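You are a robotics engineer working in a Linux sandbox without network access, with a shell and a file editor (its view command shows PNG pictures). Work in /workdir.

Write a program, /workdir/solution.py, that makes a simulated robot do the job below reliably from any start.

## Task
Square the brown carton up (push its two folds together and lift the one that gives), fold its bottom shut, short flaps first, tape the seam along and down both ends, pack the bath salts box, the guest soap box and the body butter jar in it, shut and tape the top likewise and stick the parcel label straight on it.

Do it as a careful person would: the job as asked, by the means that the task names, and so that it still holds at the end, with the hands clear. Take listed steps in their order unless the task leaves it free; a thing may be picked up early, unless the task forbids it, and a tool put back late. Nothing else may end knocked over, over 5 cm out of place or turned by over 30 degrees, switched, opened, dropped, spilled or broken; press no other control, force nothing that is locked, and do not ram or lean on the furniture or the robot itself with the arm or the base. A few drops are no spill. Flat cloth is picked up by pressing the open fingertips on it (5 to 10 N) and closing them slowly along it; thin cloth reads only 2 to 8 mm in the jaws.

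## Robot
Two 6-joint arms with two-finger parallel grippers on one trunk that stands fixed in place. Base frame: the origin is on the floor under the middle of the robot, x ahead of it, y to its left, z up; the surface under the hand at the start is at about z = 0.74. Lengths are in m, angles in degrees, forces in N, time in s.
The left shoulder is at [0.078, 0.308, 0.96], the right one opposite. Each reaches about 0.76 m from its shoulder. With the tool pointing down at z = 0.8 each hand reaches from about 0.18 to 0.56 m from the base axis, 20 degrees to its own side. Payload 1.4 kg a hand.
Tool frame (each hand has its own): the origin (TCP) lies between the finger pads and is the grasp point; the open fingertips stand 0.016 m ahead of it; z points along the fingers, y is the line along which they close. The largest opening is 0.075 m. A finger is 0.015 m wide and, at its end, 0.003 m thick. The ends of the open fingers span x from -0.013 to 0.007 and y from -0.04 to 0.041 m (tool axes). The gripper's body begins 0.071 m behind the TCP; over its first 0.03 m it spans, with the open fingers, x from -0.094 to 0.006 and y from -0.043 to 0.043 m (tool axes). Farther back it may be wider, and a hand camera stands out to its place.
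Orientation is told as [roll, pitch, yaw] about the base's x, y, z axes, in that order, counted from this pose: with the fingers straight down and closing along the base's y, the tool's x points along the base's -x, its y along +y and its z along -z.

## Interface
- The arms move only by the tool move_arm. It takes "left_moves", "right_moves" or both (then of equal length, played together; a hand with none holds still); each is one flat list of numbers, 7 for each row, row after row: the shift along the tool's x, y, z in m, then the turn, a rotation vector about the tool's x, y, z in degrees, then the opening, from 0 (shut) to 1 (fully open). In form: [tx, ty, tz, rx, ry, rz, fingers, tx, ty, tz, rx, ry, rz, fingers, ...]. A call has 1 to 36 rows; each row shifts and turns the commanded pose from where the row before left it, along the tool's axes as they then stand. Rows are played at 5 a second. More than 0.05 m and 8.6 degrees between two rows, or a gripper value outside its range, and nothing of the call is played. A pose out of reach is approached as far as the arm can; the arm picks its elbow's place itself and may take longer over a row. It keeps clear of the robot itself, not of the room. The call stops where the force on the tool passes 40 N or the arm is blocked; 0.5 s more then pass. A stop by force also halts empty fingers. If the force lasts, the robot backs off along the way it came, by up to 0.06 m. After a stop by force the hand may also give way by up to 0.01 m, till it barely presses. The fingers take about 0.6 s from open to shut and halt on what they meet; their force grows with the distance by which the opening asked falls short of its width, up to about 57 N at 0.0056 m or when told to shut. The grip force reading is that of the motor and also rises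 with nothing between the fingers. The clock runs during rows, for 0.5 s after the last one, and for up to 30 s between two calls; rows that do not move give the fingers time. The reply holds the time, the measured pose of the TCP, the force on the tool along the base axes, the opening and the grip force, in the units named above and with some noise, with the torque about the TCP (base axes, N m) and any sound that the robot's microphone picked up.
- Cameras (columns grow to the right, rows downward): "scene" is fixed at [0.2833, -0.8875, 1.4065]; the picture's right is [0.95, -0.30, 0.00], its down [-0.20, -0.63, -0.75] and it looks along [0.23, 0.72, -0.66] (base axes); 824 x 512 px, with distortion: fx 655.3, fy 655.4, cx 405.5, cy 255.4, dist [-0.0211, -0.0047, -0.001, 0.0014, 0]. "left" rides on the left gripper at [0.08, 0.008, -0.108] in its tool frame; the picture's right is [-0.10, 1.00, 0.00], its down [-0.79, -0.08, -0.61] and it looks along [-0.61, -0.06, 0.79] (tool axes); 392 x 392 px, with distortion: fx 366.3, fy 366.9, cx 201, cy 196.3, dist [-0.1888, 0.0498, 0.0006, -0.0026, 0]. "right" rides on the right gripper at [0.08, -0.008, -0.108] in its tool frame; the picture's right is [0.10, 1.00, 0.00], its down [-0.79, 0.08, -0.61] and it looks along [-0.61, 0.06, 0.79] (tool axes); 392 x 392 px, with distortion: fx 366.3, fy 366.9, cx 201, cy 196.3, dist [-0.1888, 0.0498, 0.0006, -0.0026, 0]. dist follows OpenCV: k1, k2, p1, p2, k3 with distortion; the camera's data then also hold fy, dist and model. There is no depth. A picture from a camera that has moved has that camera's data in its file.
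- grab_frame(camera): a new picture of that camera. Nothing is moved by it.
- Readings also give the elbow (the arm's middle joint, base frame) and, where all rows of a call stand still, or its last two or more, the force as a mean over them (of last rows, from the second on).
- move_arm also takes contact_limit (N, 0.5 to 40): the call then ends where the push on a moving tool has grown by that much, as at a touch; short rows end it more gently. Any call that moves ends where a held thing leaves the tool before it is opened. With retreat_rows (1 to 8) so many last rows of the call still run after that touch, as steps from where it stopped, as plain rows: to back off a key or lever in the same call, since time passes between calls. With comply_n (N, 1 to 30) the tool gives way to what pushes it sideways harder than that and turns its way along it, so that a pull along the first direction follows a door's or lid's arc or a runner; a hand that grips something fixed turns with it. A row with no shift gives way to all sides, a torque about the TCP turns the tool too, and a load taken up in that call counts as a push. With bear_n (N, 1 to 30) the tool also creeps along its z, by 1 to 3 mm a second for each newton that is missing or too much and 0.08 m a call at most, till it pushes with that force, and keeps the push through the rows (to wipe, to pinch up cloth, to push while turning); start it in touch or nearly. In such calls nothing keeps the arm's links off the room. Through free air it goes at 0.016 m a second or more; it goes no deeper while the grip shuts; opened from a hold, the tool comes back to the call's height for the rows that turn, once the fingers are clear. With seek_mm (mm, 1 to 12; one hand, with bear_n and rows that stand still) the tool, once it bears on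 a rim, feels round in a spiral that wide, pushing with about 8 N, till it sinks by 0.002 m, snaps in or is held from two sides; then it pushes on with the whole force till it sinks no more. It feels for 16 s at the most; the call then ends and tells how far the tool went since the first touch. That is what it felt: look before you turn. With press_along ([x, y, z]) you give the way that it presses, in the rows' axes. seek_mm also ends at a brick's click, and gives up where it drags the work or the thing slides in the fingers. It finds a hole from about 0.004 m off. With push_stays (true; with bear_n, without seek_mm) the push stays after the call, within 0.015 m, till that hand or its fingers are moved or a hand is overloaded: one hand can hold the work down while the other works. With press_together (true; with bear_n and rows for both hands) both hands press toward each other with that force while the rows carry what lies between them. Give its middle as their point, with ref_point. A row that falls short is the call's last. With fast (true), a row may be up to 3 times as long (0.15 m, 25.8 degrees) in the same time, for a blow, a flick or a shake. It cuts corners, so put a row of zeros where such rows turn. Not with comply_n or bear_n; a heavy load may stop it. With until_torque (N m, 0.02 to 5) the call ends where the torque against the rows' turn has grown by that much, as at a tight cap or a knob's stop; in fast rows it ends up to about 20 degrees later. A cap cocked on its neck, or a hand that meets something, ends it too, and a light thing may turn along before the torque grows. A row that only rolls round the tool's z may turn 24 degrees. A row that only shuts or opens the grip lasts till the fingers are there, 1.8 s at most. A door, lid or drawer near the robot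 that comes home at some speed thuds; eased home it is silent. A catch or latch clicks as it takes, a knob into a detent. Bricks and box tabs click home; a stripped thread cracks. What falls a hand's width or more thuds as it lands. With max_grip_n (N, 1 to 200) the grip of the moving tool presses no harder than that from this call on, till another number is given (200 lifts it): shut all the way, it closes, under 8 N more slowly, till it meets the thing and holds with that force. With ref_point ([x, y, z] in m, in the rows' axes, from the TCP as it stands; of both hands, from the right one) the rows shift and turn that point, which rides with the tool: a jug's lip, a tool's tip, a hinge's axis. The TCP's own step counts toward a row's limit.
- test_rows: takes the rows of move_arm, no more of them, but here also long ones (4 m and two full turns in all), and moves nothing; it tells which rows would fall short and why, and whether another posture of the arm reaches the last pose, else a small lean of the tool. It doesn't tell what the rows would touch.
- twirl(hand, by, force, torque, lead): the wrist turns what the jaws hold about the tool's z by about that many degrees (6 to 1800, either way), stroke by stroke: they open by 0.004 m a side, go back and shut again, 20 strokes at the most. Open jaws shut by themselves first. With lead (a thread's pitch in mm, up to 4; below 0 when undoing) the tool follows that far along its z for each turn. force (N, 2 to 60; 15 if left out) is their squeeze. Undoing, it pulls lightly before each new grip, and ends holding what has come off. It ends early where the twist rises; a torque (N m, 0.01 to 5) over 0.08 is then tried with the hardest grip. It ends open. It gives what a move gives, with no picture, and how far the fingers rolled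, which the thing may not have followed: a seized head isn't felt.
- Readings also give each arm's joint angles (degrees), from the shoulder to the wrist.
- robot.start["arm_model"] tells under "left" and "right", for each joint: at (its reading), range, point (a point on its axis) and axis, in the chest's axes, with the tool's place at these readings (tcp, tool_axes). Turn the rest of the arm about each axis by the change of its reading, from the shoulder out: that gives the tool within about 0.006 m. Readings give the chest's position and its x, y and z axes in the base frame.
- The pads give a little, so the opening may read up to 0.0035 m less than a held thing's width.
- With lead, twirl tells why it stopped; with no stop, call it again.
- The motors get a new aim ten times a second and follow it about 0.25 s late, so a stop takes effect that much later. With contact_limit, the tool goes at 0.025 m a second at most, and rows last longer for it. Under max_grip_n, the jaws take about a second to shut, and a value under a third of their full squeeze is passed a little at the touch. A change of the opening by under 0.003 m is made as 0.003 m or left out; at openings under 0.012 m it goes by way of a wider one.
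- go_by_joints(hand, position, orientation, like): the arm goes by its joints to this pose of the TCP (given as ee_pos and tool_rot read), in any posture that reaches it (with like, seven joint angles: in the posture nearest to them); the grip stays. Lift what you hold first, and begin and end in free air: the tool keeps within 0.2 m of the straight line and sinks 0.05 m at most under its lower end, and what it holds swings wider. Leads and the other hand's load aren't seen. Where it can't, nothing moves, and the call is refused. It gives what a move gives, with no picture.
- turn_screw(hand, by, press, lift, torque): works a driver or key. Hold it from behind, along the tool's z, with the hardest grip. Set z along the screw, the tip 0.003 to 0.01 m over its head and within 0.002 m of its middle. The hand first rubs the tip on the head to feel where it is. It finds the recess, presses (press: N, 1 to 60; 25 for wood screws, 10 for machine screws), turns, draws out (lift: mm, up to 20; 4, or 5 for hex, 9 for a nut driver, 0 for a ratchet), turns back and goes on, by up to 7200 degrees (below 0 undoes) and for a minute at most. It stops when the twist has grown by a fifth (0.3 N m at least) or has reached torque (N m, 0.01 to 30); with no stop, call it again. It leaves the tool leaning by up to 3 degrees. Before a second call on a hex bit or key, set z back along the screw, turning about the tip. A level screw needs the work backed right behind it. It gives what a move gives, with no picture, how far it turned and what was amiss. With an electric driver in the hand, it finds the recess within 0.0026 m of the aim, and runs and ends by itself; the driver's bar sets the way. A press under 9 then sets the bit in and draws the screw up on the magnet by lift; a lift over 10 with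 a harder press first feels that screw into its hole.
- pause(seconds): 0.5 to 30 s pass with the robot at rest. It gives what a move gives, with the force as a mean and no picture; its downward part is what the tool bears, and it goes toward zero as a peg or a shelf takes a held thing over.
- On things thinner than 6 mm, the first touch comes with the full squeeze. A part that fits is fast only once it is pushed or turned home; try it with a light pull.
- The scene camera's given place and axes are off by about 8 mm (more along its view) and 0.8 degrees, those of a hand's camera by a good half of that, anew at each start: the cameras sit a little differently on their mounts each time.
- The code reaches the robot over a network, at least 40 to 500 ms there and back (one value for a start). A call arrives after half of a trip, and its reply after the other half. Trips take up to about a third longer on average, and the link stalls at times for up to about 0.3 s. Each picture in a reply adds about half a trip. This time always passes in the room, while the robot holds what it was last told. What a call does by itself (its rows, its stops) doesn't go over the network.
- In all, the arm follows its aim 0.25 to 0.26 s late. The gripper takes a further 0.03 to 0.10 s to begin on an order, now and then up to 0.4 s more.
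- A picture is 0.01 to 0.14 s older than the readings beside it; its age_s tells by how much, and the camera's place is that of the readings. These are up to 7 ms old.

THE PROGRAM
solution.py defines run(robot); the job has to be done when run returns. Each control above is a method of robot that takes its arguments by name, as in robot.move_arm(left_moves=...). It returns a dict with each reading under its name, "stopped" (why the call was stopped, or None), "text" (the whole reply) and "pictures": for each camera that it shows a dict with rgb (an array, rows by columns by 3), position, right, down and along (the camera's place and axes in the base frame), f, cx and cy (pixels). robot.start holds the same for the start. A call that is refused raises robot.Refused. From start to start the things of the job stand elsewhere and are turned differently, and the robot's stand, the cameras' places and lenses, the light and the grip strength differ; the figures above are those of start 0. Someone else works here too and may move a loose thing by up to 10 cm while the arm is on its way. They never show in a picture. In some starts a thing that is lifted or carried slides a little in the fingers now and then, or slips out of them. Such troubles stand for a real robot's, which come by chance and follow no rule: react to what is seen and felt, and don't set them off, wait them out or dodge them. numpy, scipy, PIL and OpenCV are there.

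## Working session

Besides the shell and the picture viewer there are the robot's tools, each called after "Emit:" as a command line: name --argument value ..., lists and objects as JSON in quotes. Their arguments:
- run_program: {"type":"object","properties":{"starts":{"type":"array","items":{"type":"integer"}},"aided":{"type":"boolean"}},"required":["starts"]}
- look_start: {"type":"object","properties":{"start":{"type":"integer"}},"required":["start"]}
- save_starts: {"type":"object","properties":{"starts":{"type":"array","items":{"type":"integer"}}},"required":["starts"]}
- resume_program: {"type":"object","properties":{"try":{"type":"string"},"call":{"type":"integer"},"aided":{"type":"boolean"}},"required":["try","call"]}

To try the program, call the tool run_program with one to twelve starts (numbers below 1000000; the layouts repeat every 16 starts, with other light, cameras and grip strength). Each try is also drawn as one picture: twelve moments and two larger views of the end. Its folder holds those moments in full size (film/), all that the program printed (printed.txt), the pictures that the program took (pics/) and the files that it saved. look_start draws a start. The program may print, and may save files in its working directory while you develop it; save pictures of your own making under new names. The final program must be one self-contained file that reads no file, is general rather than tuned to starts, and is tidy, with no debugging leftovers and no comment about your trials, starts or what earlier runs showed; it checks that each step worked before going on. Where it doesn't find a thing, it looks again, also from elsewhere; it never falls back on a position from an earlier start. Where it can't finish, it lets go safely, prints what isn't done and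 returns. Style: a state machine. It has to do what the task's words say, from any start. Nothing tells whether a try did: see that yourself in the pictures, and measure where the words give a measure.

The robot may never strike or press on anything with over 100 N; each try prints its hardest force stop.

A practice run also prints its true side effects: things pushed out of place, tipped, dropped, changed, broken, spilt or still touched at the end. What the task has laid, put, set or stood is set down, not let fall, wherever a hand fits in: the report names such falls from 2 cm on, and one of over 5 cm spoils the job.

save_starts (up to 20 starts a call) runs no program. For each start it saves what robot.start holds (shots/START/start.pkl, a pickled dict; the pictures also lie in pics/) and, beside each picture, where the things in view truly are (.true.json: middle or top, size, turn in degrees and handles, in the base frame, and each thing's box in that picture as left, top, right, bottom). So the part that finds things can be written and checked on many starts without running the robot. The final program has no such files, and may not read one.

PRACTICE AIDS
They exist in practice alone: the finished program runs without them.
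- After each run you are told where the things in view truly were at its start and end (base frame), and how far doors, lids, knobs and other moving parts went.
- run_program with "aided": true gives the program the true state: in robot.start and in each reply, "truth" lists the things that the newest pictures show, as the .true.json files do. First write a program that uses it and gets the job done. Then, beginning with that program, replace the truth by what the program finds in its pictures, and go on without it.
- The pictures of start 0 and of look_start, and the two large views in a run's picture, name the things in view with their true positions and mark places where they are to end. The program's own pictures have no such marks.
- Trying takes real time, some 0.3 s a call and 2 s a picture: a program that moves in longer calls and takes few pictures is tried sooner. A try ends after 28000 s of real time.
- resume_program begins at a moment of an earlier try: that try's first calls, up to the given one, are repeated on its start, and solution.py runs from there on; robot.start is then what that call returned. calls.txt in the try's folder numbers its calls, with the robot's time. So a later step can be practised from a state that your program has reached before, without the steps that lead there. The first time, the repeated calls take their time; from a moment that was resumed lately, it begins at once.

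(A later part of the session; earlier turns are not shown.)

Emit:
run_program --starts '[0,3,4,10,2,6]' --aided true

```text
start 0: the program ran to its end; ended at 1832 s after 896 calls; force stops 0; side effects: none; picture: runs/105_start0/film.png
truly, at the start (base frame, m): brown carton middle [0.499, -0.241, 0.742], turned -100.0 degrees; bath salts box middle [0.547, 0.049, 0.763], turned -89.0 degrees; brown carton inside top [0.455, -0.234, 0.828], turned -100.0 degrees; guest soap box middle [0.452, 0.089, 0.759], turned -89.0 degrees; body butter jar middle [0.454, -0.008, 0.764], turned -89.0 degrees; parcel label middle [0.674, 0.067, 0.815], turned -96.0 degrees; brown carton front bottom flap middle [0.406, -0.225, 0.742], turned to 0.0 degrees (shut 90.0, open 0.0); brown carton left bottom flap middle [0.417, -0.191, 0.749], turned to 0.0 degrees (shut 90.0, open 0.0); brown carton back bottom flap middle [0.376, -0.392, 0.752], turned to 0.0 degrees (shut 90.0, open 0.0); brown carton left wall middle [0.505, -0.207, 0.749], turned to 2.0 degrees (shut 90.0, open 0.0); brown carton right bottom flap middle [0.374, -0.427, 0.745], turned to -0.0 degrees (shut 90.0, open 0.0); brown carton back wall middle [0.469, -0.409, 0.752], turned to 178.0 degrees (shut 90.0, open 0.0); brown carton right wall middle [0.462, -0.443, 0.745], turned to 2.0 degrees (shut 90.0, open 0.0); brown carton left top flap middle [0.594, -0.223, 0.749], turned to 0.0 degrees (shut 90.0, open 0.0); brown carton front top flap middle [0.591, -0.258, 0.742], turned to 0.0 degrees (shut 90.0, open 0.0); brown carton back top flap middle [0.561, -0.425, 0.752], turned to 0.0 degrees (shut 90.0, open 0.0)
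truly, at the end (base frame, m): brown carton middle [0.562, -0.257, 0.792], turned -89.0 degrees; parcel label middle [0.442, -0.26, 0.845], turned -177.0 degrees; brown carton right top flap middle [0.477, -0.337, 0.839], turned to 89.8 degrees (shut 90.0, open 0.0); brown carton back top flap middle [0.431, -0.26, 0.843], turned to 90.1 degrees (shut 90.0, open 0.0); brown carton right wall middle [0.478, -0.381, 0.792], turned to 90.1 degrees (shut 90.0, open 0.0); brown carton back wall middle [0.388, -0.261, 0.792], turned to 89.9 degrees (shut 90.0, open 0.0); brown carton front top flap middle [0.519, -0.258, 0.843], turned to 90.1 degrees (shut 90.0, open 0.0); brown carton left top flap middle [0.473, -0.18, 0.839], turned to 89.8 degrees (shut 90.0, open 0.0); brown carton left wall middle [0.472, -0.137, 0.792], turned to 90.1 degrees (shut 90.0, open 0.0); blue tape gun middle [0.507, -0.63, 0.769], turned 1.0 degrees
truly, parts that move: brown carton front bottom flap turns from 90 (shut) to 0 (open) degrees: 0 at the start, -1.4 to 90.3 on the way, 90 at the end; brown carton left bottom flap turns from 90 (shut) to 0 (open) degrees: 0 at the start, -1.8 to 114.8 on the way, 89.7 at the end; brown carton back bottom flap turns from 90 (shut) to 0 (open) degrees: 0 at the start, -8.2 to 90.3 on the way, 90 at the end; brown carton left wall turns from 90 (shut) to 0 (open) degrees: 2 at the start, 2 to 135 on the way, 90.1 at the end; brown carton right bottom flap turns from 90 (shut) to 0 (open) degrees: -0 at the start, -0 to 104.6 on the way, 89.7 at the end; brown carton back wall turns from 90 (shut) to 0 (open) degrees: 178 at the start, 45 to 178 on the way, 89.9 at the end; brown carton right wall turns from 90 (shut) to 0 (open) degrees: 2 at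 the start, 2 to 135 on the way, 90.1 at the end; brown carton left top flap turns from 90 (shut) to 0 (open) degrees: 0 at the start, 0 to 108.1 on the way, 89.8 at the end

start 3: the program ran to its end; ended at 1752 s after 985 calls; force stops 0; side effects: none; picture: runs/105_start3/film.png
truly, at the start (base frame, m): brown carton middle [0.46, -0.155, 0.742], turned -90.0 degrees; bath salts box middle [0.473, 0.073, 0.763], turned -156.0 degrees; brown carton inside top [0.415, -0.155, 0.828], turned -90.0 degrees; guest soap box middle [0.473, 0.177, 0.759], turned -156.0 degrees; body butter jar middle [0.384, 0.138, 0.764], turned -156.0 degrees; parcel label middle [0.634, 0.07, 0.815], turned -90.0 degrees; brown carton front bottom flap middle [0.366, -0.155, 0.742], turned to 0.0 degrees (shut 90.0, open 0.0); brown carton left bottom flap middle [0.37, -0.12, 0.749], turned to 0.0 degrees (shut 90.0, open 0.0); brown carton left wall middle [0.46, -0.12, 0.749], turned to 2.0 degrees (shut 90.0, open 0.0); brown carton back bottom flap middle [0.366, -0.325, 0.752], turned to 0.0 degrees (shut 90.0, open 0.0); brown carton back wall middle [0.46, -0.325, 0.752], turned to 178.0 degrees (shut 90.0, open 0.0); brown carton left top flap middle [0.55, -0.12, 0.749], turned to 0.0 degrees (shut 90.0, open 0.0); brown carton front top flap middle [0.554, -0.155, 0.742], turned to 0.0 degrees (shut 90.0, open 0.0); brown carton back top flap middle [0.554, -0.325, 0.752], turned to 0.0 degrees (shut 90.0, open 0.0); toiletries tray middle [0.453, 0.119, 0.745], turned -156.0 degrees; carton leaflet middle [0.77, -0.24, 0.873], turned -90.0 degrees
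truly, at the end (base frame, m): brown carton middle [0.552, -0.218, 0.792], turned -88.0 degrees; parcel label middle [0.428, -0.222, 0.845], turned -178.0 degrees; brown carton right top flap middle [0.467, -0.3, 0.839], turned to 89.8 degrees (shut 90.0, open 0.0); brown carton back top flap middle [0.421, -0.223, 0.843], turned to 89.9 degrees (shut 90.0, open 0.0); brown carton right wall middle [0.469, -0.343, 0.792], turned to 89.8 degrees (shut 90.0, open 0.0); brown carton front top flap middle [0.508, -0.22, 0.843], turned to 90.1 degrees (shut 90.0, open 0.0); brown carton back wall middle [0.378, -0.225, 0.792], turned to 90.2 degrees (shut 90.0, open 0.0); brown carton left top flap middle [0.462, -0.143, 0.839], turned to 89.8 degrees (shut 90.0, open 0.0); blue tape gun middle [0.491, -0.569, 0.769], turned 1.0 degrees; brown carton left wall middle [0.46, -0.1, 0.792], turned to 89.8 degrees (shut 90.0, open 0.0); toiletries tray middle [0.453, 0.119, 0.745], turned -156.0 degrees
truly, parts that move: brown carton front bottom flap turns from 90 (shut) to 0 (open) degrees: 0 at the start, -1.6 to 90.3 on the way, 90 at the end; brown carton left bottom flap turns from 90 (shut) to 0 (open) degrees: 0 at the start, 0 to 100.9 on the way, 89.7 at the end; brown carton left wall turns from 90 (shut) to 0 (open) degrees: 2 at the start, 2 to 135 on the way, 89.8 at the end; brown carton back bottom flap turns from 90 (shut) to 0 (open) degrees: 0 at the start, -3.7 to 90.3 on the way, 90 at the end; brown carton back wall turns from 90 (shut) to 0 (open) degrees: 178 at the start, 45 to 178 on the way, 90.2 at the end; brown carton left top flap turns from 90 (shut) to 0 (open) degrees: 0 at the start, 0 to 110.8 on the way, 89.8 at the end; brown carton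 front top flap turns from 90 (shut) to 0 (open) degrees: 0 at the start, -0.9 to 90.3 on the way, 90.1 at the end; brown carton back top flap turns from 90 (shut) to 0 (open) degrees: 0 at the start, 0 to 90 on the way, 89.9 at the end

start 4: the program ran to its end; ended at 636 s after 323 calls; force stops 0; side effects: pc carton left bottom is still touched; pc carton right bottom is still touched; pc carton back bottom is still touched; picture: runs/105_start4/film.png
truly, at the start (base frame, m): brown carton middle [0.441, -0.114, 0.742], turned -81.0 degrees; bath salts box middle [0.49, 0.15, 0.763], turned -90.0 degrees; brown carton inside top [0.397, -0.121, 0.828], turned -81.0 degrees; guest soap box middle [0.395, 0.192, 0.759], turned -90.0 degrees; body butter jar middle [0.395, 0.095, 0.764], turned -90.0 degrees; parcel label middle [0.612, 0.14, 0.815], turned -99.0 degrees; brown carton front bottom flap middle [0.348, -0.129, 0.742], turned to 0.0 degrees (shut 90.0, open 0.0); brown carton left bottom flap middle [0.346, -0.094, 0.749], turned to 0.0 degrees (shut 90.0, open 0.0); brown carton back bottom flap middle [0.376, -0.297, 0.752], turned to 0.0 degrees (shut 90.0, open 0.0); brown carton left wall middle [0.435, -0.079, 0.749], turned to 2.0 degrees (shut 90.0, open 0.0); brown carton back wall middle [0.468, -0.281, 0.752], turned to 178.0 degrees (shut 90.0, open 0.0); brown carton front top flap middle [0.533, -0.098, 0.742], turned to 0.0 degrees (shut 90.0, open 0.0); brown carton left top flap middle [0.524, -0.064, 0.749], turned to 0.0 degrees (shut 90.0, open 0.0); brown carton back top flap middle [0.561, -0.266, 0.752], turned to 0.0 degrees (shut 90.0, open 0.0); blue tape gun middle [0.459, -0.489, 0.769],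 turned -1.0 degrees; toiletries tray middle [0.44, 0.15, 0.745], turned -90.0 degrees
truly, at the end (base frame, m): brown carton middle [0.366, -0.095, 0.876], turned -93.0 degrees; bath salts box middle [0.49, 0.15, 0.763], turned -90.0 degrees; guest soap box middle [0.395, 0.192, 0.759], turned -90.0 degrees; body butter jar middle [0.395, 0.095, 0.764], turned -90.0 degrees; parcel label middle [0.612, 0.14, 0.815], turned -99.0 degrees; brown carton left bottom flap middle [0.455, -0.023, 0.917], turned to 98.0 degrees (shut 90.0, open 0.0); brown carton back bottom flap middle [0.532, -0.109, 0.969], turned to 9.2 degrees (shut 90.0, open 0.0); brown carton left wall middle [0.458, 0.019, 0.876], turned to 87.9 degrees (shut 90.0, open 0.0); brown carton right bottom flap middle [0.451, -0.181, 0.922], turned to 90.8 degrees (shut 90.0, open 0.0); brown carton back wall middle [0.539, -0.109, 0.876], turned to 92.1 degrees (shut 90.0, open 0.0); brown carton front bottom flap middle [0.365, -0.095, 0.97], turned to -1.1 degrees (shut 90.0, open 0.0); brown carton right wall middle [0.447, -0.224, 0.876], turned to 87.9 degrees (shut 90.0, open 0.0); brown carton left top flap middle [0.458, 0.02, 0.786], turned to -0.0 degrees (shut 90.0, open 0.0); brown carton front top flap middle [0.366, -0.095, 0.783], turned to 0.6 degrees (shut 90.0, open 0.0); brown carton back top flap middle [0.535, -0.109, 0.783], turned to 5.3 degrees (shut 90.0, open 0.0); brown carton right top flap middle [0.447, -0.224, 0.786], turned to -0.0 degrees (shut 90.0, open 0.0)
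truly, parts that move: brown carton front bottom flap turns from 90 (shut) to 0 (open) degrees: 0 at the start, -1.5 to 3.6 on the way, -1.1 at the end; brown carton left bottom flap turns from 90 (shut) to 0 (open) degrees: 0 at the start, 0 to 101.3 on the way, 98 at the end; brown carton back bottom flap turns from 90 (shut) to 0 (open) degrees: 0 at the start, -3.2 to 9.4 on the way, 9.2 at the end; brown carton left wall turns from 90 (shut) to 0 (open) degrees: 2 at the start, 2 to 135 on the way, 87.9 at the end; brown carton back wall turns from 90 (shut) to 0 (open) degrees: 178 at the start, 45 to 178 on the way, 92.1 at the end; brown carton front top flap turns from 90 (shut) to 0 (open) degrees: 0 at the start, -0.8 to 1.3 on the way, 0.6 at the end; brown carton left top flap turns from 90 (shut) to 0 (open) degrees: 0 at the start, 0 to 0 on the way, -0 at the end; brown carton back top flap turns from 90 (shut) to 0 (open) degrees: 0 at the start, -1.7 to 5.8 on the way, 5.3 at the end
far_flap: the fingers do not shut on the far flap
far_flap: the fingers do not shut on the far flap
far_flap: the fingers do not shut on the far flap
far_flap: the fingers do not shut on the far flap
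far_flap: the fingers do not shut on the far flap
far_flap: the fingers do not shut on the far flap

start 10: the program ran to its end; ended at 365 s after 216 calls; force stops 6, the hardest at 44 N; side effects: none; picture: runs/105_start10/film.png
truly, at the start (base frame, m): brown carton middle [0.408, -0.124, 0.742], turned -81.0 degrees; bath salts box middle [0.49, 0.15, 0.763], turned -90.0 degrees; brown carton inside top [0.364, -0.131, 0.829], turned -81.0 degrees; guest soap box middle [0.395, 0.192, 0.759], turned -90.0 degrees; body butter jar middle [0.395, 0.095, 0.764], turned -90.0 degrees; parcel label middle [0.63, 0.137, 0.815], turned -90.0 degrees; brown carton left bottom flap middle [0.314, -0.104, 0.749], turned to 0.1 degrees (shut 90.0, open 0.0); brown carton front bottom flap middle [0.316, -0.139, 0.742], turned to -0.0 degrees (shut 90.0, open 0.0); brown carton left wall middle [0.403, -0.089, 0.749], turned to 2.0 degrees (shut 90.0, open 0.0); brown carton back bottom flap middle [0.343, -0.307, 0.752], turned to 0.1 degrees (shut 90.0, open 0.0); brown carton left top flap middle [0.491, -0.075, 0.749], turned to 0.1 degrees (shut 90.0, open 0.0); brown carton front top flap middle [0.501, -0.109, 0.742], turned to -0.0 degrees (shut 90.0, open 0.0); brown carton back wall middle [0.436, -0.292, 0.752], turned to 178.0 degrees (shut 90.0, open 0.0); brown carton right bottom flap middle [0.353, -0.341, 0.745], turned to -0.1 degrees (shut 90.0, open 0.0); toiletries tray middle [0.44, 0.15, 0.745], turned -90.0 degrees; brown carton right wall middle [0.442, -0.327, 0.745], turned to 2.0 degrees (shut 90.0, open 0.0)
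truly, at the end (base frame, m): brown carton middle [0.408, -0.124, 0.742], turned -81.0 degrees; bath salts box middle [0.49, 0.15, 0.763], turned -90.0 degrees; body butter jar middle [0.395, 0.095, 0.764], turned -90.0 degrees; parcel label middle [0.63, 0.137, 0.815], turned -90.0 degrees; brown carton left wall middle [0.403, -0.089, 0.749], turned to 2.0 degrees (shut 90.0, open 0.0); brown carton right wall middle [0.442, -0.327, 0.745], turned to 2.0 degrees (shut 90.0, open 0.0); brown carton left bottom flap middle [0.314, -0.104, 0.749], turned to 0.1 degrees (shut 90.0, open 0.0); brown carton right bottom flap middle [0.353, -0.341, 0.745], turned to -0.1 degrees (shut 90.0, open 0.0); brown carton back wall middle [0.436, -0.292, 0.752], turned to 178.0 degrees (shut 90.0, open 0.0); blue tape gun middle [0.494, -0.562, 0.769], turned 27.0 degrees; brown carton left top flap middle [0.491, -0.075, 0.749], turned to 0.1 degrees (shut 90.0, open 0.0); brown carton front bottom flap middle [0.316, -0.139, 0.742], turned to -0.0 degrees (shut 90.0, open 0.0); brown carton back bottom flap middle [0.343, -0.307, 0.752], turned to 0.1 degrees (shut 90.0, open 0.0); toiletries tray middle [0.44, 0.15, 0.745], turned -90.0 degrees; brown carton back top flap middle [0.529, -0.276, 0.752], turned to 0.1 degrees (shut 90.0, open 0.0); brown carton front top flap middle [0.501, -0.109, 0.742], turned to -0.0 degrees (shut 90.0, open 0.0)
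truly, parts that move: brown carton left bottom flap turns from 90 (shut) to 0 (open) degrees: 0.1 at the start, 0.1 to 0.1 on the way, 0.1 at the end; brown carton front bottom flap turns from 90 (shut) to 0 (open) degrees: -0 at the start, -0 to -0 on the way, -0 at the end; brown carton left wall turns from 90 (shut) to 0 (open) degrees: 2 at the start, 2 to 2 on the way, 2 at the end; brown carton back bottom flap turns from 90 (shut) to 0 (open) degrees: 0.1 at the start, 0.1 to 0.1 on the way, 0.1 at the end; brown carton left top flap turns from 90 (shut) to 0 (open) degrees: 0.1 at the start, 0.1 to 0.1 on the way, 0.1 at the end; brown carton front top flap turns from 90 (shut) to 0 (open) degrees: -0 at the start, -0 to -0 on the way, -0 at the end; brown carton back wall turns from 90 (shut) to 0 (open) degrees: 178 at the start, 178 to 178 on the way, 178 at the end; brown carton right bottom flap turns from 90 (shut) to 0 (open) degrees: -0.1 at the start, -0.1 to -0.1 on the way, -0.1 at the end
square: stopped in row 3 (left hand): the force on the tool passed its limit at 43 N (the readings
square: stopped in row 3 (left hand): the force on the tool passed its limit at 42 N (the readings
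square: stopped in row 3 (left hand): the force on the tool passed its limit at 44 N (the readings
square: stopped in row 3 (left hand): the force on the tool passed its limit at 43 N (the readings
square: stopped in row 3 (left hand): the force on the tool passed its limit at 42 N (the readings
square: stopped in row 3 (left hand): the force on the tool passed its limit at 42 N (the readings

start 2: the program ran to its end; ended at 1892 s after 937 calls; force stops 0; side effects: none; picture: runs/105_start2/film.png
truly, at the start (base frame, m): brown carton middle [0.509, -0.158, 0.742], turned -108.0 degrees; bath salts box middle [0.54, 0.1, 0.763], turned -90.0 degrees; brown carton inside top [0.467, -0.144, 0.828], turned -108.0 degrees; guest soap box middle [0.445, 0.142, 0.759], turned -90.0 degrees; body butter jar middle [0.445, 0.045, 0.764], turned -90.0 degrees; parcel label middle [0.655, 0.108, 0.815], turned -97.0 degrees; brown carton front bottom flap middle [0.42, -0.129, 0.742], turned to 0.0 degrees (shut 90.0, open 0.0); brown carton left bottom flap middle [0.434, -0.097, 0.749], turned to 0.0 degrees (shut 90.0, open 0.0); brown carton back bottom flap middle [0.368, -0.291, 0.752], turned to 0.0 degrees (shut 90.0, open 0.0); brown carton left wall middle [0.52, -0.124, 0.749], turned to 2.0 degrees (shut 90.0, open 0.0); brown carton back wall middle [0.458, -0.319, 0.752], turned to 178.0 degrees (shut 90.0, open 0.0); brown carton left top flap middle [0.606, -0.151, 0.749], turned to 0.0 degrees (shut 90.0, open 0.0); toiletries tray middle [0.49, 0.1, 0.745], turned -90.0 degrees; brown carton front top flap middle [0.599, -0.186, 0.742], turned to 0.0 degrees (shut 90.0, open 0.0); brown carton back top flap middle [0.547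, -0.348, 0.752], turned to 0.0 degrees (shut 90.0, open 0.0)
truly, at the end (base frame, m): brown carton middle [0.548, -0.202, 0.792], turned -88.0 degrees; parcel label middle [0.424, -0.205, 0.845], turned -179.0 degrees; brown carton right top flap middle [0.464, -0.284, 0.839], turned to 89.8 degrees (shut 90.0, open 0.0); brown carton back top flap middle [0.417, -0.207, 0.843], turned to 90.1 degrees (shut 90.0, open 0.0); brown carton right wall middle [0.466, -0.327, 0.792], turned to 89.9 degrees (shut 90.0, open 0.0); brown carton front top flap middle [0.505, -0.204, 0.843], turned to 90.1 degrees (shut 90.0, open 0.0); brown carton back wall middle [0.374, -0.209, 0.792], turned to 90.1 degrees (shut 90.0, open 0.0); brown carton left top flap middle [0.458, -0.127, 0.839], turned to 89.8 degrees (shut 90.0, open 0.0); blue tape gun middle [0.517, -0.579, 0.769], turned -18.0 degrees; brown carton left wall middle [0.456, -0.084, 0.792], turned to 89.9 degrees (shut 90.0, open 0.0); toiletries tray middle [0.491, 0.104, 0.745], turned -91.0 degrees
truly, parts that move: brown carton front bottom flap turns from 90 (shut) to 0 (open) degrees: 0 at the start, -1.5 to 90.3 on the way, 90 at the end; brown carton left bottom flap turns from 90 (shut) to 0 (open) degrees: 0 at the start, 0 to 98.7 on the way, 89.7 at the end; brown carton back bottom flap turns from 90 (shut) to 0 (open) degrees: 0 at the start, -6.7 to 90.3 on the way, 90 at the end; brown carton left wall turns from 90 (shut) to 0 (open) degrees: 2 at the start, 2 to 135 on the way, 89.9 at the end; brown carton back wall turns from 90 (shut) to 0 (open) degrees: 178 at the start, 45 to 178 on the way, 90.1 at the end; brown carton left top flap turns from 90 (shut) to 0 (open) degrees: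 0 at the start, 0 to 106.5 on the way, 89.8 at the end; brown carton front top flap turns from 90 (shut) to 0 (open) degrees: 0 at the start, -1.1 to 90.3 on the way, 90.1 at the end; brown carton back top flap turns from 90 (shut) to 0 (open) degrees: 0 at the start, 0 to 90.2 on the way, 90.1 at the end

start 6: the program ran to its end; ended at 2322 s after 1212 calls; force stops 0; side effects: none; picture: runs/105_start6/film.png
truly, at the start (base frame, m): brown carton middle [0.374, -0.185, 0.742], turned -92.0 degrees; bath salts box middle [0.44, 0.097, 0.763], turned -87.0 degrees; brown carton inside top [0.33, -0.183, 0.828], turned -92.0 degrees; guest soap box middle [0.343, 0.133, 0.759], turned -87.0 degrees; body butter jar middle [0.349, 0.036, 0.764], turned -87.0 degrees; parcel label middle [0.562, 0.106, 0.815], turned -91.0 degrees; brown carton left wall middle [0.375, -0.15, 0.749], turned to 2.0 degrees (shut 90.0, open 0.0); brown carton left bottom flap middle [0.285, -0.147, 0.749], turned to 0.0 degrees (shut 90.0, open 0.0); brown carton front bottom flap middle [0.28, -0.182, 0.742], turned to 0.0 degrees (shut 90.0, open 0.0); toiletries tray middle [0.39, 0.094, 0.745], turned -87.0 degrees; brown carton left top flap middle [0.465, -0.152, 0.749], turned to 0.0 degrees (shut 90.0, open 0.0); brown carton front top flap middle [0.468, -0.187, 0.742], turned to 0.0 degrees (shut 90.0, open 0.0); brown carton back wall middle [0.369, -0.355, 0.752], turned to 178.0 degrees (shut 90.0, open 0.0); brown carton back bottom flap middle [0.276, -0.352, 0.752], turned to 0.0 degrees (shut 90.0, open 0.0); brown carton right wall middle [0.369, -0.39, 0.745], turned to 2.0 degrees (shut 90.0, open 0.0); brown carton back top flap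 middle [0.463, -0.357, 0.752], turned to 0.0 degrees (shut 90.0, open 0.0)
truly, at the end (base frame, m): brown carton middle [0.54, -0.179, 0.792], turned -95.0 degrees; brown carton right top flap middle [0.447, -0.25, 0.839], turned to 90.0 degrees (shut 90.0, open 0.0); brown carton right wall middle [0.443, -0.293, 0.792], turned to 90.3 degrees (shut 90.0, open 0.0); brown carton back top flap middle [0.41, -0.167, 0.844], turned to 88.8 degrees (shut 90.0, open 0.0); brown carton front top flap middle [0.497, -0.176, 0.843], turned to 90.3 degrees (shut 90.0, open 0.0); brown carton back wall middle [0.367, -0.163, 0.792], turned to 89.7 degrees (shut 90.0, open 0.0); blue tape gun middle [0.439, -0.599, 0.769], turned 16.0 degrees; brown carton left top flap middle [0.459, -0.093, 0.839], turned to 90.0 degrees (shut 90.0, open 0.0); toiletries tray middle [0.39, 0.094, 0.745], turned -87.0 degrees; brown carton left wall middle [0.463, -0.05, 0.792], turned to 90.3 degrees (shut 90.0, open 0.0); label feeder middle [0.588, 0.105, 0.777], turned -91.0 degrees
truly, parts that move: brown carton left wall turns from 90 (shut) to 0 (open) degrees: 2 at the start, 2 to 135 on the way, 90.3 at the end; brown carton left bottom flap turns from 90 (shut) to 0 (open) degrees: 0 at the start, -6.1 to 97.7 on the way, 89.7 at the end; brown carton front bottom flap turns from 90 (shut) to 0 (open) degrees: 0 at the start, -2.8 to 90.3 on the way, 90 at the end; brown carton left top flap turns from 90 (shut) to 0 (open) degrees: 0 at the start, -1.3 to 102.1 on the way, 90 at the end; brown carton front top flap turns from 90 (shut) to 0 (open) degrees: 0 at the start, -0.6 to 90.3 on the way, 90.3 at the end; brown carton back wall turns from 90 (shut) to 0 (open)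 degrees: 178 at the start, 45 to 178 on the way, 89.7 at the end; brown carton back bottom flap turns from 90 (shut) to 0 (open) degrees: 0 at the start, -1.6 to 90.3 on the way, 90 at the end; brown carton right wall turns from 90 (shut) to 0 (open) degrees: 2 at the start, 2 to 135 on the way, 90.3 at the end
far_flap: the fingers do not shut on the far flap
far_flap: the fingers do not shut on the far flap
far_flap: the fingers do not shut on the far flap
far_flap: the fingers do not shut on the far flap
far_flap: the fingers do not shut on the far flap
Not done: shutting and taping the top, putting the tape gun back, sticking the label on
```

```bash
cd /workdir && cat p/i_flaps.py && cat hl.sh seg.sh && W=200 ./hl.sh "105_start4" | tail -22
```

```text
# ---------------------------------------------------------------- folding the four flaps

def long_flaps(carton):
    """Room that the hands leave to the long flaps while these stand."""
    return [Box(carton.rim + side * 0.1 * carton.slant, carton.axes, [0.12, 0.017, 0.088]) for side in (-1, 1)]


def crease_short_flaps(bench):
    """Both hands push the short flaps in past level, which also squares the tube; they stay partly folded."""
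    hands, carton = bench.hands, bench.carton
    u, v, boxes, opening = carton.u, carton.v, bench.boxes('carton') + long_flaps(carton), 0.6

    def path(arm, angles, lift=0.0):
        s = -arm.side
        return arm.fit([carton.rim + s * (0.122 - 0.062 * sind(a)) * u - 0.003 * v + (0.062 * cosd(a) + lift) * UP for a in angles],
                       aim(0.35 * v - 0.45 * s * u - UP, -u), pad(opening, -s), opening, boxes, gap=0.008)

    for arm, flap in ((hands.left, 3), (hands.right, 1)):
        start = [carton.flaps[flap] - 20]
        hands.travel(arm, path(arm, start, 0.05) + path(arm, start), bench.boxes())
    bench.confirm_carton(hands.left, hands.right)
    angles = [angle for angle in (0, 15, 30, 45, 60, 75, 90, 100, 110) if angle > min(carton.flaps[[1, 3]]) - 20]
    hands.move(path(hands.left, angles), path(hands.right, angles), step=0.01)
    hands.wait(2)
    hands.move(*(path(arm, (90, 70, 50)) + path(arm, [30], 0.04) for arm in (hands.left, hands.right)))
    carton.skew, carton.flaps[[1, 3]] = 90, 60


def fold_far_flap(bench):
    """With both short flaps held down, on which it would jam, the right hand bends the far flap over them; the left goes on."""
    hands, carton = bench.hands, bench.carton
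    left, right, u, v = hands.left, hands.right, carton.u, carton.v
    hinge, boxes = carton.rim + SHORT / 2 * carton.slant + 0.068 * u, bench.boxes('carton')

    def straddle(lean, before, back=0.0):
        R = aim(sind(lean) * v - cosd(lean) * UP, x=u)
        return hinge - before * v - 0.004 * UP - R @ (pad(1, 1) + [0, 0, back]), R, 1.0

    def pinch(lean, opening, back=0.008):
        R = aim(sind(lean) * v - cosd(lean) * UP, x=u)
        return hinge + 0.002 * (UP + v) - back * R[:, 2], R, opening

    lean = next((lean for lean in range(20, 40) if right.can(*straddle(lean, 0.01, 0.1), boxes)), 40)
    log('lean', lean)
    press = left.fit([carton.rim - along * u - 0.015 * v + height * UP for along, height in ((0.1, 0.1), (0.075, 0.05), (0.065, -0.004))],
                     aim(u + 0.2 * v - UP, v), boxes=boxes + long_flaps(carton), other=right.balls(straddle(lean, 0.02)))
    hands.travel(left, press[:1], bench.boxes())
    bench.confirm_carton(left)
    hands.move(press[1:], step=0.02)
    hands.settle(left)
    hands.travel(right, [straddle(lean, 0, 0.1)], boxes + carton.panels())
    hands.settle(right)
    hands.move(right=[straddle(lean, 0.01, 0.05), straddle(lean, 0.02)], step=0.015)
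    hands.move(right=[straddle(lean + 3, 0.02), pinch(lean, 0.7, 0.004), pinch(lean, 0.4, 0.006), pinch(lean, 0), pinch(lean, 0)])
    if right.width > 0.012:
        raise Trouble('the fingers do not shut on the far flap')
    hands.move(right=[pinch(35, 0), pinch(50, 0)], turn=4)
    hands.move(left.backed(0.05 * UP - 0.02 * u, 0.12 * UP - 0.08 * u))
    bench.carton = Carton(*(carton.place + right.p - right.goal[0])[:2], carton.yaw, carton.skew, (0, 88, 50, 88), carton.lower)
    turn_flat(bench, 2, release=[pinch(50, 0.6)] * 2 + [pinch(48, 0.6, 0.06), pinch(42, 0.6, 0.12)])


def on_long_flap(carton, flap, angle, slant, opening=0.0, back=0.0):
    """The left hand's pose with its fingers round the left edge of a long flap that is folded by this angle."""
    middle, axes, _, depth = carton.wall(flap)
    outward = (axes @ rot([angle, 0, 0]))[:, 2]
    R = aim(cosd(slant) * carton.u - sind(slant) * outward, x=-outward)
    point = middle + depth / 2 * UP + 0.058 * outward - (LONG / 2 - 0.027) * carton.u
    return point - R @ (TIP + [0, 0, back]), R, opening


def pinch_long_flap(bench, flap, later, alone=True):
    """Gives the fingers' slant, which is chosen to suit the later (carton, angle) too."""
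    hands, left, carton, boxes = bench.hands, bench.hands.left, bench.carton, bench.boxes('carton')
    start, opening = carton.flaps[flap], 0.8 if alone else 0.5

    def lack(slant):
        poses = [on_long_flap(each, flap, angle, slant) for each, angle in later] + [on_long_flap(carton, flap, start, slant, back=0.05)]
        return sum(left.lacks(p, R, left.shape(0.5), boxes).sum() for p, R, _ in poses) + 0.1 * abs(slant - 15)

    slant = min(range(0, 46, 5), key=lack)
    hands.travel(left, [on_long_flap(carton, flap, start, slant, opening, 0.05)], boxes + carton.panels())
    (bench.confirm_carton if alone else hands.settle)(left)
    hands.move(on_long_flap(carton, flap, start, slant, opening), step=0.015)
    hands.move((None, None, 0.0), max_grip_n=200)
    if not 0.001 < left.width < 0.008:
        raise Trouble('the long flap is not between the fingers')
    return slant


def drag(bench, place):
    """Slide the open tube by a flap, pinched from above; between two hands it would fold up."""
    hands, carton, boxes = bench.hands, bench.carton, bench.boxes('carton')
    way = [Carton(*(carton.place[:2] + share * (place - carton.place[:2])), carton.yaw + share * wrap(-90 - carton.yaw, 180),
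                  carton.skew, carton.flaps, carton.lower) for share in np.linspace(0, 1, 5)]

    def pinch(each, flap, slant, side, opening=0.0, lift=0.0):
        along, _, outward = (each.wall(flap)[1] @ rot([each.flaps[flap], 0, 0])).T
        R = aim(sind(slant) * along - cosd(slant) * outward, x=side * along)
        return each.on_flap(flap, each.flaps[flap], FLAP - 0.03 + lift) - R @ TIP, R, opening

    def ease(choice):
        arm, *grip = choice
        return min(0.025, *(arm.margin(*pinch(each, *grip, 0, lift)[:2], hand_balls(0.6, False), boxes + each.panels())
                            for each in way[::2] for lift in (0, 0.05))) - 0.0001 * abs(grip[1]) - 0.003 * (grip[0] % 2)

    arm, *grip = max(itertools.product((hands.left, hands.right), range(4), range(-45, 46, 15), (1, -1)), key=ease)
    log('drag', arm.name, grip, round(1000 * ease((arm, *grip))))
    hands.travel(arm, [pinch(carton, *grip, 0.6, 0.05)], boxes + carton.panels())
    bench.confirm_carton(arm)
    hands.go(arm, pinch(carton, *grip, 0.6), step=0.015)
    hands.go(arm, (None, None, 0.0), max_grip_n=200)
    if not 0.001 < arm.width < 0.008:
        raise Trouble('the flap is not between the fingers')
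    hands.go(arm, [pinch(each, *grip, 0, 0.003) for each in way], step=0.012, turn=4)
    bench.carton = way[-1]
    hands.settle(arm)
    hands.go(arm, [pinch(way[-1], *grip, 0.6, lift) for lift in (0, 0, 0.05)], step=0.015)


def turn_flat(bench, flap, release=None):
    """The left hand pinches a long flap, turns it almost flat about its crease and lets it spring back."""
    hands, left, carton, start = bench.hands, bench.hands.left, bench.carton, bench.carton.flaps[flap]
    slant = pinch_long_flap(bench, flap, [(carton, angle) for angle in np.linspace(start, 85, 7)], alone=not release)

    def pinch(angle, press=0.0, opening=0.0, back=0.0):
        return left.pressing(on_long_flap(carton, flap, angle, slant, opening, back), -press * UP)

    hands.move(pinch(start, 5))
    if release:
        hands.move(right=release)
    for angle in np.linspace(start, 86, 2 + int(86 - start) // 12)[1:]:
        hands.move(pinch(angle, 5), turn=5)
    hands.wait(2)
    hands.move([pinch(angle, (angle - 46) / 6) for angle in (70, 58, 46)])
    hands.move([pinch(46, 0, 0.4, back) for back in (0, 0, 0.05)], step=0.015)
    carton.flaps[flap] = 46


def hold_shut(bench):
    """The left hand's open fingers press both creased long flaps flat, and stay on them."""
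    hands, left, carton, boxes = bench.hands, bench.hands.left, bench.carton, bench.boxes('carton')

    def fork(height, force=0.0):
        pose, = left.fit([carton.rim - 0.08 * carton.u + height * UP], aim(carton.u - UP, carton.v), TIP, 1.0, boxes)
        return left.pressing(pose, -force * UP)

    hands.travel(left, [fork(0.11), fork(0.075)], boxes + carton.panels())
    hands.settle(left)
    hands.move([fork(0.04), fork(0.005, 10), fork(0.002, 16)], step=0.008)
    log('fork', left.tip()[2] - carton.rim[2])


#!/bin/bash
# hl.sh RUNGLOB [grep-pattern] : the logs without the moves
for d in runs/$1; do echo "--- $d"; grep -v -E '^#|^   roller' $d/log.txt | grep -E "${2:-.}" | sed -E 's/ t=[0-9]+//; s/ tilt0//; s/(\.[0-9]{3})[0-9]+/\1/g' | awk '/^==/{printf "%s%s:", (NR>1?"\n":""), $2" "$3; next} {printf " %s;", $0} END{print ""}' | cut -c1-${W:-330}; done
seg () 
{ 
    awk -v a="$2" -v b="$3" '$0~"^== "a{f=1;print;next} f&&$0~"^== "b{exit} f' runs/$1/log.txt | cut -c1-${W:-135}
}
judge 127: CARTON legs(392,-108,-91,85)(4,-3,-4,-2) 672 0.74 miss(0,0,1,0)(4,-3,-3,-2);
shift 134: drag right [0, -30, 1] 22; CONFIRM legs(395,-110,-90,83)(4,-3,-1,0) 303 252 0.77 miss(3,-1,2,-1)(4,-3,-1,0);
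judge 148: CARTON legs(444,-114,-91,83)(4,0,-3,-2) 714 0.78 miss(1,-3,0,1)(2,0,-2,-2);
short_flaps 154: CONFIRM legs(446,-113,-90,84)(4,0,-2,-1) 228 96 0.79 miss(2,-2,0,1)(3,0,-1,-1);
judge 166: CARTON legs(451,-117,-89,87)(1,62,-2,57) 611 0.79 miss(1,-1,1,-1)(3,1,-1,0);
far_flap 172: lean 20; CONFIRM legs(455,-120,-90,88)(-3,62,-3,57) 163 62 0.76 miss(5,-4,0,1)(-1,1,-1,0); PRINT far_flap: the fingers do not shut on the far flap;
recover 188:
judge 192: CARTON legs(447,-119,-90,90)(1,62,-3,58) 669 0.77 miss(1,-2,1,0)(3,1,-2,1);
far_flap 198: lean 20; CONFIRM legs(450,-122,-91,90)(-1,61,-3,56) 163 41 0.72 miss(4,-4,0,0)(0,0,-2,-1); PRINT far_flap: the fingers do not shut on the far flap;
recover 214:
judge 218: CARTON legs(443,-118,-91,89)(0,62,-1,56) 717 0.79 miss(2,-2,0,0)(1,1,-2,-1);
far_flap 224: lean 20; CONFIRM legs(445,-120,-91,89)(-1,61,-1,57) 160 53 0.72 miss(4,-3,0,0)(0,1,-2,0); PRINT far_flap: the fingers do not shut on the far flap;
recover 241:
judge 245: CARTON legs(440,-117,-92,90)(-1,62,-3,56) 698 0.78 miss(2,-2,0,1)(0,1,-2,-1);
far_flap 252: lean 20; CONFIRM legs(441,-118,-92,89)(-1,61,-2,56) 169 56 0.76 miss(3,-3,0,0)(0,0,-2,-1); PRINT far_flap: the fingers do not shut on the far flap;
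recover 268:
judge 272: CARTON legs(436,-112,-93,89)(1,61,-2,56) 646 0.78 miss(2,-1,1,-1)(3,1,-2,-1);
far_flap 278: lean 20; CONFIRM legs(438,-113,-94,90)(-1,62,-2,57) 165 48 0.73 miss(4,-3,0,0)(0,1,-2,0); PRINT far_flap: the fingers do not shut on the far flap;
recover 294:
judge 298: CARTON legs(433,-109,-93,89)(-1,62,-1,58) 681 0.8 miss(2,-2,1,0)(0,1,-1,1);
far_flap 305: lean 20; CONFIRM legs(433,-109,-93,88)(0,61,-1,56) 170 51 0.76 miss(2,-2,1,-1)(1,0,-2,-1); PRINT far_flap: the fingers do not shut on the far flap;
recover 322: HALT;
```

```bash
cd /workdir && cat p/h_square.py | sed -n 1,75p; head -30 runs/105_start10/log.txt | cut -c1-220
```

```text
# ---------------------------------------------------------------- squaring the carton and standing it up

FLAT_SIDE = np.array([0.006, 0.0, 0.016])


def pad(opening, finger):
    """The end of one finger's pad, in tool axes."""
    return np.array([0.0, finger * 0.0375 * opening, 0.016])


def square_up(bench):
    """Push the two folds together and lift the right one; then bend the tube past square, as it springs back.

    The flat carton opens only if the left fingertip's corner pushes near the table and the right finger overhangs.
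    Past square that finger lies on the fold like a lid, so that the tube needs the left hand no longer.
    """
    hands, carton, boxes = bench.hands, bench.carton, bench.boxes('carton')
    left, right, u, away = hands.left, hands.right, carton.u, -carton.axes[:, 2]
    fold = carton.place - (LONG / 2 + 0.008) * u - 0.02 * away

    def stop(shift, force=0.0, weight=0.0, height=0.0, lean=0.55):
        wish = aim(lean * u + 0.4 * away - UP, x=0.15 * u - away)
        pose, = left.fit([fold + (shift - 0.004) * u + (floor + height) * UP], wish, boxes=boxes)
        return left.pressing(pose, force * u - weight * UP)

    def push(angle, shift, force=0.0, height=0.0):
        overhang = np.interp(angle, (0, 30, 60, 90, 105, 120), (7, 19, 25, 45, 58, 66))
        face, depth = cosd(overhang) * u + sind(overhang) * UP, np.interp(angle, (0, 20, 45), (0.005, 0.011, 0.02))
        point = fold + (shift + LONG + SHORT * cosd(angle)) * u + (CARD + SHORT * sind(angle) + height) * UP + (0.004 + 0.3 * depth) * face
        wish = aim(sind(overhang - 8.5) * u + 0.3 * away - cosd(overhang - 8.5) * UP, x=-away)
        pose, = right.fit([point], wish, TIP - [0, 0, depth], boxes=boxes)
        return right.pressing(pose, -force * (cosd(overhang - 7) * u + sind(overhang - 7) * UP))

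    def check(angle):
        diagonal = norm([LONG + SHORT * cosd(angle), SHORT * sind(angle)])
        log('gap', norm(left.tip() - right.tip()) - diagonal)
        if abs(norm(left.tip() - right.tip()) - diagonal - 0.004) > 0.016:
            raise Trouble('the carton does not open between the hands')

    start, floor = carton.skew if carton.skew > 8 else 1, 0.0
    hands.travel(left, [stop(0, height=height) for height in (0.1, 0.05)], bench.boxes())
    hands.travel(right, [push(start, 0.02, height=height) for height in (0.1, 0.05)], bench.boxes())
    bench.confirm_carton(left, right)
    hands.move(stop(0, height=0.012), push(start, 0.02, height=0.015), step=0.015)
    hands.settle(left, right)
    hands.move(stop(0, height=-0.004), push(start, 0.02), step=0.006)
    floor = np.clip(left.tip()[2] - TABLE - 0.001, -0.005, 0.008)
    hands.move([stop(0, 0, 5), stop(0, 4, 4)], [push(start, 0, 6), push(max(start, 8), 0, 11)], step=0.006)
    check(start)
    steps = [step for step in ((14, 14), (16, 22), (20, 28), (20, 28), (30, 22), (45, 9)) if step[0] > start + 4]
    if steps:
        hands.move([stop(0, max(force - 6, 6), 4 * (angle < 45)) for angle, force in steps],
                   [push(angle, 0, force) for angle, force in steps], step=0.008)
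        check(42)
    steps = ((max(start, 60), 0, 0.002, 0.55), (78, 0, 0.028, 0.55), (85, 0.05, 0.028, 0.85), (100, 0.05, 0.024, 0.9), (112, 0.05, 0.022, 0.9))
    hands.move([stop(shift, 3, 0, height, lean) for _, shift, height, lean in steps],
               [push(angle, shift, 3) for angle, shift, *_ in steps], step=0.008)
    hands.move(left.backed(0.01 * UP - 0.02 * u, 0.1 * (UP - u), 0.2 * (UP - u) - 0.05 * away, boxes=boxes))
    hands.move(right=[push(angle, 0.05, 2) for angle in (120, 130, 141)], step=0.008)
    hands.wait(2)
    hands.move(right=[push(angle, 0.05) for angle in (130, 115, 100)] + [push(95, 0.06, height=0.06)], step=0.012)
    bench.carton = Carton(*(carton.place + 0.05 * u)[:2], carton.yaw, 86, lying=True)


def stand_up(bench):
    """Pinch the upper flap at the near end, lift the lying tube by it, and tip it onto its far end.

    A hand that cannot be level so near its base wedges the flap with a soft grip, which shuts as the tube tilts.
    """
    hands, lying = bench.hands, bench.carton
    standing = Carton(*bench.work_place(0.155, nearest=0.38), -90, lying.skew, lower=lying.lower)
    boxes, tilts, leans, bite = bench.boxes('carton'), np.arange(0, 91, 7.5), np.arange(0, 101, 2.5), 0.04
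    shares = np.minimum(1, tilts / 60)
    turns = np.array([[rot(share * wrap(-90 - lying.yaw) * UP) @ lying.axes @ rot([-a, 0, 0]) for a in leans] for share in shares])
    heel = np.array([0, TABLE - lying.middle[2], -DEEP / 2 - FLAP])
== survey 0 t=0
#1 L(365,384,1009)e(1,2,0)f(-5,-1,-3)w75  
#2 R(361,-382,1006)e(-3,-1,-3)f(0,0,-2)w75  
#5 R(320,-214,979)e(1,-5,-4)f(4,-1,1)w75  
#8 R(396,-26,1033)e(-3,-3,-6)f(-7,0,-2)w75  
#11 R(256,-97,990)e(0,6,1)f(3,2,2)w75  
#14 R(394,-219,1007)e(-2,2,-1)f(-5,-3,-2)w75  
#17 R(317,-400,1007)e(-4,-3,-1)f(2,-1,3)w75  
#20 R(335,-191,921)e(-2,-1,-2)f(0,0,2)w75  
#23 R(317,-362,991)e(-1,0,-5)f(0,5,0)w75  
#26 R(350,-300,925)e(4,1,1)f(-4,5,0)w75  
#29 R(378,144,940)e(-3,-1,1)f(3,2,1)w75  
#32 R(367,145,988)e(0,1,-2)f(-1,-12,-2)w75  
#35 R(353,-25,983)e(1,-4,-4)f(2,5,0)w75  
#38 R(328,-305,1019)e(2,3,-5)f(1,3,0)w75  
#41 R(431,-452,970)e(-3,0,3)f(-4,-2,1)w75  
#44 R(403,-460,952)e(-3,0,-3)f(4,-3,0)w75  
#45 R(413,-475,980)e(-1,1,-4)f(3,-4,1)w75  
#48 R(410,-657,977)e(0,0,-2)f(-2,9,-1)w75  
#51 L(333,235,997)e(-1,4,-4)f(5,2,1)w75  
#54 L(357,278,966)e(-1,-1,-5)f(1,3,-2)w75  
#57 L(416,-33,952)e(-2,1,4)f(-5,0,1)w75  
#60 L(378,-115,981)e(2,-5,5)f(-9,6,-1)w75  
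#63 L(313,31,1054)e(0,-2,0)f(4,-3,3)w75  
#66 L(259,-66,966)e(0,3,-7)f(4,-3,-1)w75  
#69 L(405,274,1016)e(1,-3,-2)f(1,0,-3)w75  
#72 L(349,97,966)e(-1,0,-2)f(0,3,2)w75  
#75 L(519,183,984)e(3,0,5)f(-7,4,-3)w75  
#78 L(366,-186,947)e(-3,1,-1)f(-2,10,-1)w75  
RES gun(2,4,0) salts(0,3,0) soap(0,3,0) jar(0,3,0) label(-1,3,0) tray(-2,3,-1) leaflet@(673,-171,5) [0.0006 0.0012 0.256 ]
```

```bash
cd /workdir && source seg.sh; seg 105_start10 square recover; echo; seg 105_start0 square judge; echo; seg 105_start4 square judge | head -12; echo; seg 105_start4 far_flap recover;  echo; seg 105_start0 far_flap judge | head -14
```

```text
== square 80 t=137
#81 R(368,-379,1008)e(4,3,-1)f(5,-1,3)w75 lie(409,-121,-81,2)(0,0,0,0) t8 z747 
#82 L(367,8,837)e(-1,2,-3)f(4,-4,-2)w0 lie(409,-121,-81,2)(0,0,0,0) t8 z747 
#83 L(364,10,789)e(-5,3,-1)f(-1,-1,3)w0 lie(409,-121,-81,2)(0,0,0,0) t8 z747 
#84 R(436,-426,794)e(-4,1,2)f(0,1,2)w0 lie(409,-121,-81,2)(0,0,0,0) t8 z747 
#86 L(369,7,790)e(1,0,0)f(0,-1,3)w0 R(440,-427,792)e(0,0,0)f(2,0,3)w0 lie(409,-121,-81,2)(0,0,0,0) t8 z747 
CONFIRM lie(410,-119,-81,2)(-1,7,-1,-5) 67 43 0.71 miss(1,2,0,0)
#91 L(367,7,751)e(-2,1,-1)f(0,0,3)w0 R(439,-426,758)e(-1,1,1)f(0,-1,3)w0 lie(409,-121,-81,2)(0,0,0,0) t8 z747 
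#93 L(369,6,752)e(0,0,0)f(0,-1,2)w0 R(441,-426,758)e(0,1,0)f(-2,0,2)w0 lie(409,-121,-81,2)(0,0,0,0) t8 z747 
#94 L(367,3,746)e(-1,-3,10)f(-3,4,3)w0 R(440,-427,743)e(-1,0,0)f(0,-1,-2)w0 lie(409,-121,-81,2)(0,0,0,0) t8 z747 stopped in row 3 (left
PRINT square: stopped in row 3 (left hand): the force on the tool passed its limit at 43 N (the readings are from after the stop); the 

== square 81 t=148
#82 R(365,-379,1009)e(1,2,0)f(5,-3,3)w75 lie(498,-242,-100,2)(0,0,0,0) t-2 z747 
#83 L(498,-107,793)e(-4,1,3)f(0,0,2)w0 lie(498,-242,-100,2)(0,0,0,0) t-2 z747 
#84 R(419,-541,795)e(-3,0,2)f(0,1,1)w0 lie(498,-242,-100,2)(0,0,0,0) t-2 z747 
#86 L(501,-108,788)e(-2,1,-2)f(2,-2,2)w0 R(422,-540,792)e(0,0,-1)f(4,-2,1)w0 lie(498,-242,-100,2)(0,0,0,0) t-2 z747 
CONFIRM lie(498,-240,-101,2)(1,0,2,0) 122 76 0.67 miss(1,2,0,0)
#91 L(502,-109,752)e(-1,0,0)f(0,0,3)w0 R(421,-539,759)e(-2,2,1)f(0,0,3)w0 lie(498,-242,-100,2)(0,0,0,0) t-2 z747 
#93 L(503,-109,750)e(0,0,-2)f(4,-3,0)w0 R(423,-540,758)e(0,0,0)f(0,-1,3)w0 lie(498,-242,-100,2)(0,0,0,0) t-2 z747 
#94 L(505,-109,739)e(2,-1,3)f(-11,7,5)w0 R(422,-541,743)e(0,0,0)f(-2,1,2)w0 lie(498,-242,-100,2)(0,0,0,0) t-2 z747 
#95 L(503,-112,739)e(6,1,3)f(3,2,8)w0 R(427,-513,756)e(3,-28,-3)f(3,-13,-3)w0 lie(500,-234,-101,2)(0,0,0,0) t5 z754 
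gap -0.001264933298481874
#96 L(505,-110,741)e(6,14,-7)f(7,2,4)w0 R(439,-476,844)e(1,-21,2)f(2,-10,2)w0 lie(503,-231,-101,39)(0,0,0,0) t1 z798 
gap 0.0025730205283683305
#97 L(495,-155,758)e(3,8,-7)f(-1,4,1)w0 R(465,-359,904)e(1,-8,12)f(-5,-4,7)w0 lie(494,-279,-99,111)(0,0,0,0) t-0 z836 
#98 L(492,51,953)e(8,1,-5)f(8,-2,2)w0 lie(493,-279,-99,106)(0,0,0,0) t-0 z826 
#99 R(475,-297,859)e(-1,-11,13)f(-6,-7,7)w0 lie(493,-287,-98,135)(0,0,0,0) t1 z804 
#101 R(454,-414,962)e(3,-1,-4)f(-1,1,-4)w0 lie(493,-287,-98,87)(0,0,0,0) t0 z828 

== square 80 t=133
#81 R(365,-387,1007)e(1,-5,-1)f(1,-1,-3)w75 lie(429,-118,-82,2)(0,0,0,0) t3 z747 
#82 L(382,10,789)e(-6,1,-1)f(0,-1,3)w0 lie(429,-118,-82,2)(0,0,0,0) t3 z747 
#83 R(448,-426,794)e(-9,-1,1)f(0,1,3)w0 lie(429,-118,-82,2)(0,0,0,0) t3 z747 
#85 L(389,9,791)e(1,0,1)f(0,0,4)w0 R(457,-424,792)e(0,1,-1)f(-4,1,2)w0 lie(429,-118,-82,2)(0,0,0,0) t3 z747 
CONFIRM lie(430,-118,-81,2)(3,6,-4,-2) 153 122 0.8 miss(1,0,1,0)
#90 L(387,12,752)e(-1,3,0)f(1,-1,3)w0 R(457,-421,757)e(0,5,-1)f(-1,-2,3)w0 lie(429,-118,-82,2)(0,0,0,0) t3 z747 
#92 L(389,8,752)e(0,-1,0)f(-1,2,3)w0 R(455,-424,755)e(-2,2,-3)f(6,-2,-2)w0 lie(429,-118,-82,2)(0,0,0,0) t3 z747 
#93 L(393,2,741)e(4,-6,5)f(-5,7,11)w0 R(447,-423,742)e(-10,2,0)f(-1,1,12)w0 lie(429,-118,-82,2)(0,0,0,0) t3 z747 
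#94 L(392,3,742)e(5,0,1)f(0,4,6)w0 R(456,-403,758)e(17,-31,-1)f(6,-13,-3)w0 lie(430,-114,-81,2)(0,0,0,0) t3 z754 
gap 0.0013939162105683356
#95 L(392,3,743)e(-4,12,-10)f(-2,9,6)w0 R(453,-364,849)e(9,-24,6)f(1,-9,3)w0 lie(430,-112,-80,41)(0,0,0,0) t-0 z800 

== far_flap 172 t=350
lean 20
#173 R(361,-377,1008)e(-3,5,-1)f(-3,2,-2)w75 legs(450,-116,-90,88)(-1,61,-1,57) t90 z876 
#174 L(430,-19,1028)e(-5,-1,1)f(2,0,3)w0 legs(450,-116,-90,88)(-1,61,-1,57) t90 z876 
#176 L(434,-17,1027)e(-1,1,0)f(-4,2,-2)w0 legs(450,-116,-90,88)(-1,61,-1,57) t90 z876 
CONFIRM legs(455,-120,-90,88)(-3,62,-3,57) 163 62 0.76 miss(5,-4,0,1)(-1,1,-1,0)
#180 L(436,-54,929)e(1,-2,6)f(0,1,4)w0 legs(450,-117,-90,88)(-1,61,-1,93) t90 z876 
#182 L(438,-56,925)e(3,-3,2)f(-5,3,2)w0 legs(450,-117,-90,88)(-1,61,-1,96) t90 z876 
#183 R(535,-186,1031)e(-3,2,1)f(-8,-3,-4)w75 legs(450,-117,-90,88)(-1,61,-1,96) t90 z876 
#185 R(537,-187,1029)e(-1,0,0)f(-8,-2,-3)w75 legs(450,-117,-90,88)(-1,61,-1,96) t90 z876 
#186 R(545,-189,935)e(-7,-2,-1)f(1,2,6)w75 legs(452,-117,-90,88)(-1,94,-1,96) t90 z876 
#187 R(555,-188,931)e(12,0,9)f(5,2,11)w34 legs(459,-117,-89,88)(-1,90,6,96) t90 z876 
PRINT far_flap: the fingers do not shut on the far flap

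== far_flap 150 t=322
lean 20
#151 R(363,-384,1010)e(-1,-2,1)f(0,0,2)w74 legs(471,-208,-90,88)(1,59,-3,66) t90 z876 
#152 L(453,-111,1029)e(-5,-3,2)f(-9,6,-4)w0 legs(471,-208,-90,88)(1,59,-3,66) t90 z876 
#154 L(458,-107,1021)e(0,1,-6)f(8,-6,3)w0 legs(471,-208,-90,88)(1,59,-3,66) t90 z876 
CONFIRM legs(473,-207,-90,88)(0,58,-3,64) 249 210 0.82 miss(2,1,0,0)(0,-1,0,-1)
#158 L(457,-140,926)e(-1,2,3)f(0,1,4)w0 legs(471,-209,-90,88)(1,59,-3,93) t90 z876 
#160 L(461,-147,925)e(3,-4,2)f(-6,7,0)w0 legs(471,-209,-90,88)(1,59,-3,94) t90 z876 
#161 R(563,-277,1032)e(5,2,2)f(-9,-2,-6)w74 legs(471,-209,-90,88)(1,59,-3,94) t90 z876 
#163 R(556,-280,1025)e(-2,-1,-5)f(10,1,5)w74 legs(471,-209,-90,88)(1,59,-3,94) t90 z876 
#164 R(562,-281,937)e(-10,-2,1)f(-1,0,4)w74 legs(472,-209,-90,88)(1,90,-3,94) t90 z876 
#165 R(568,-280,929)e(6,-1,8)f(5,1,11)w3 legs(483,-210,-90,89)(1,85,21,95) t90 z876 
#166 R(564,-281,927)e(-1,-1,3)f(2,1,4)w3 legs(482,-211,-90,89)(1,88,51,95) t90 z876 
#167 L(468,-67,1039)e(7,-1,-5)f(0,-1,-3)w0 legs(482,-211,-90,89)(1,88,51,87) t90 z876 
```

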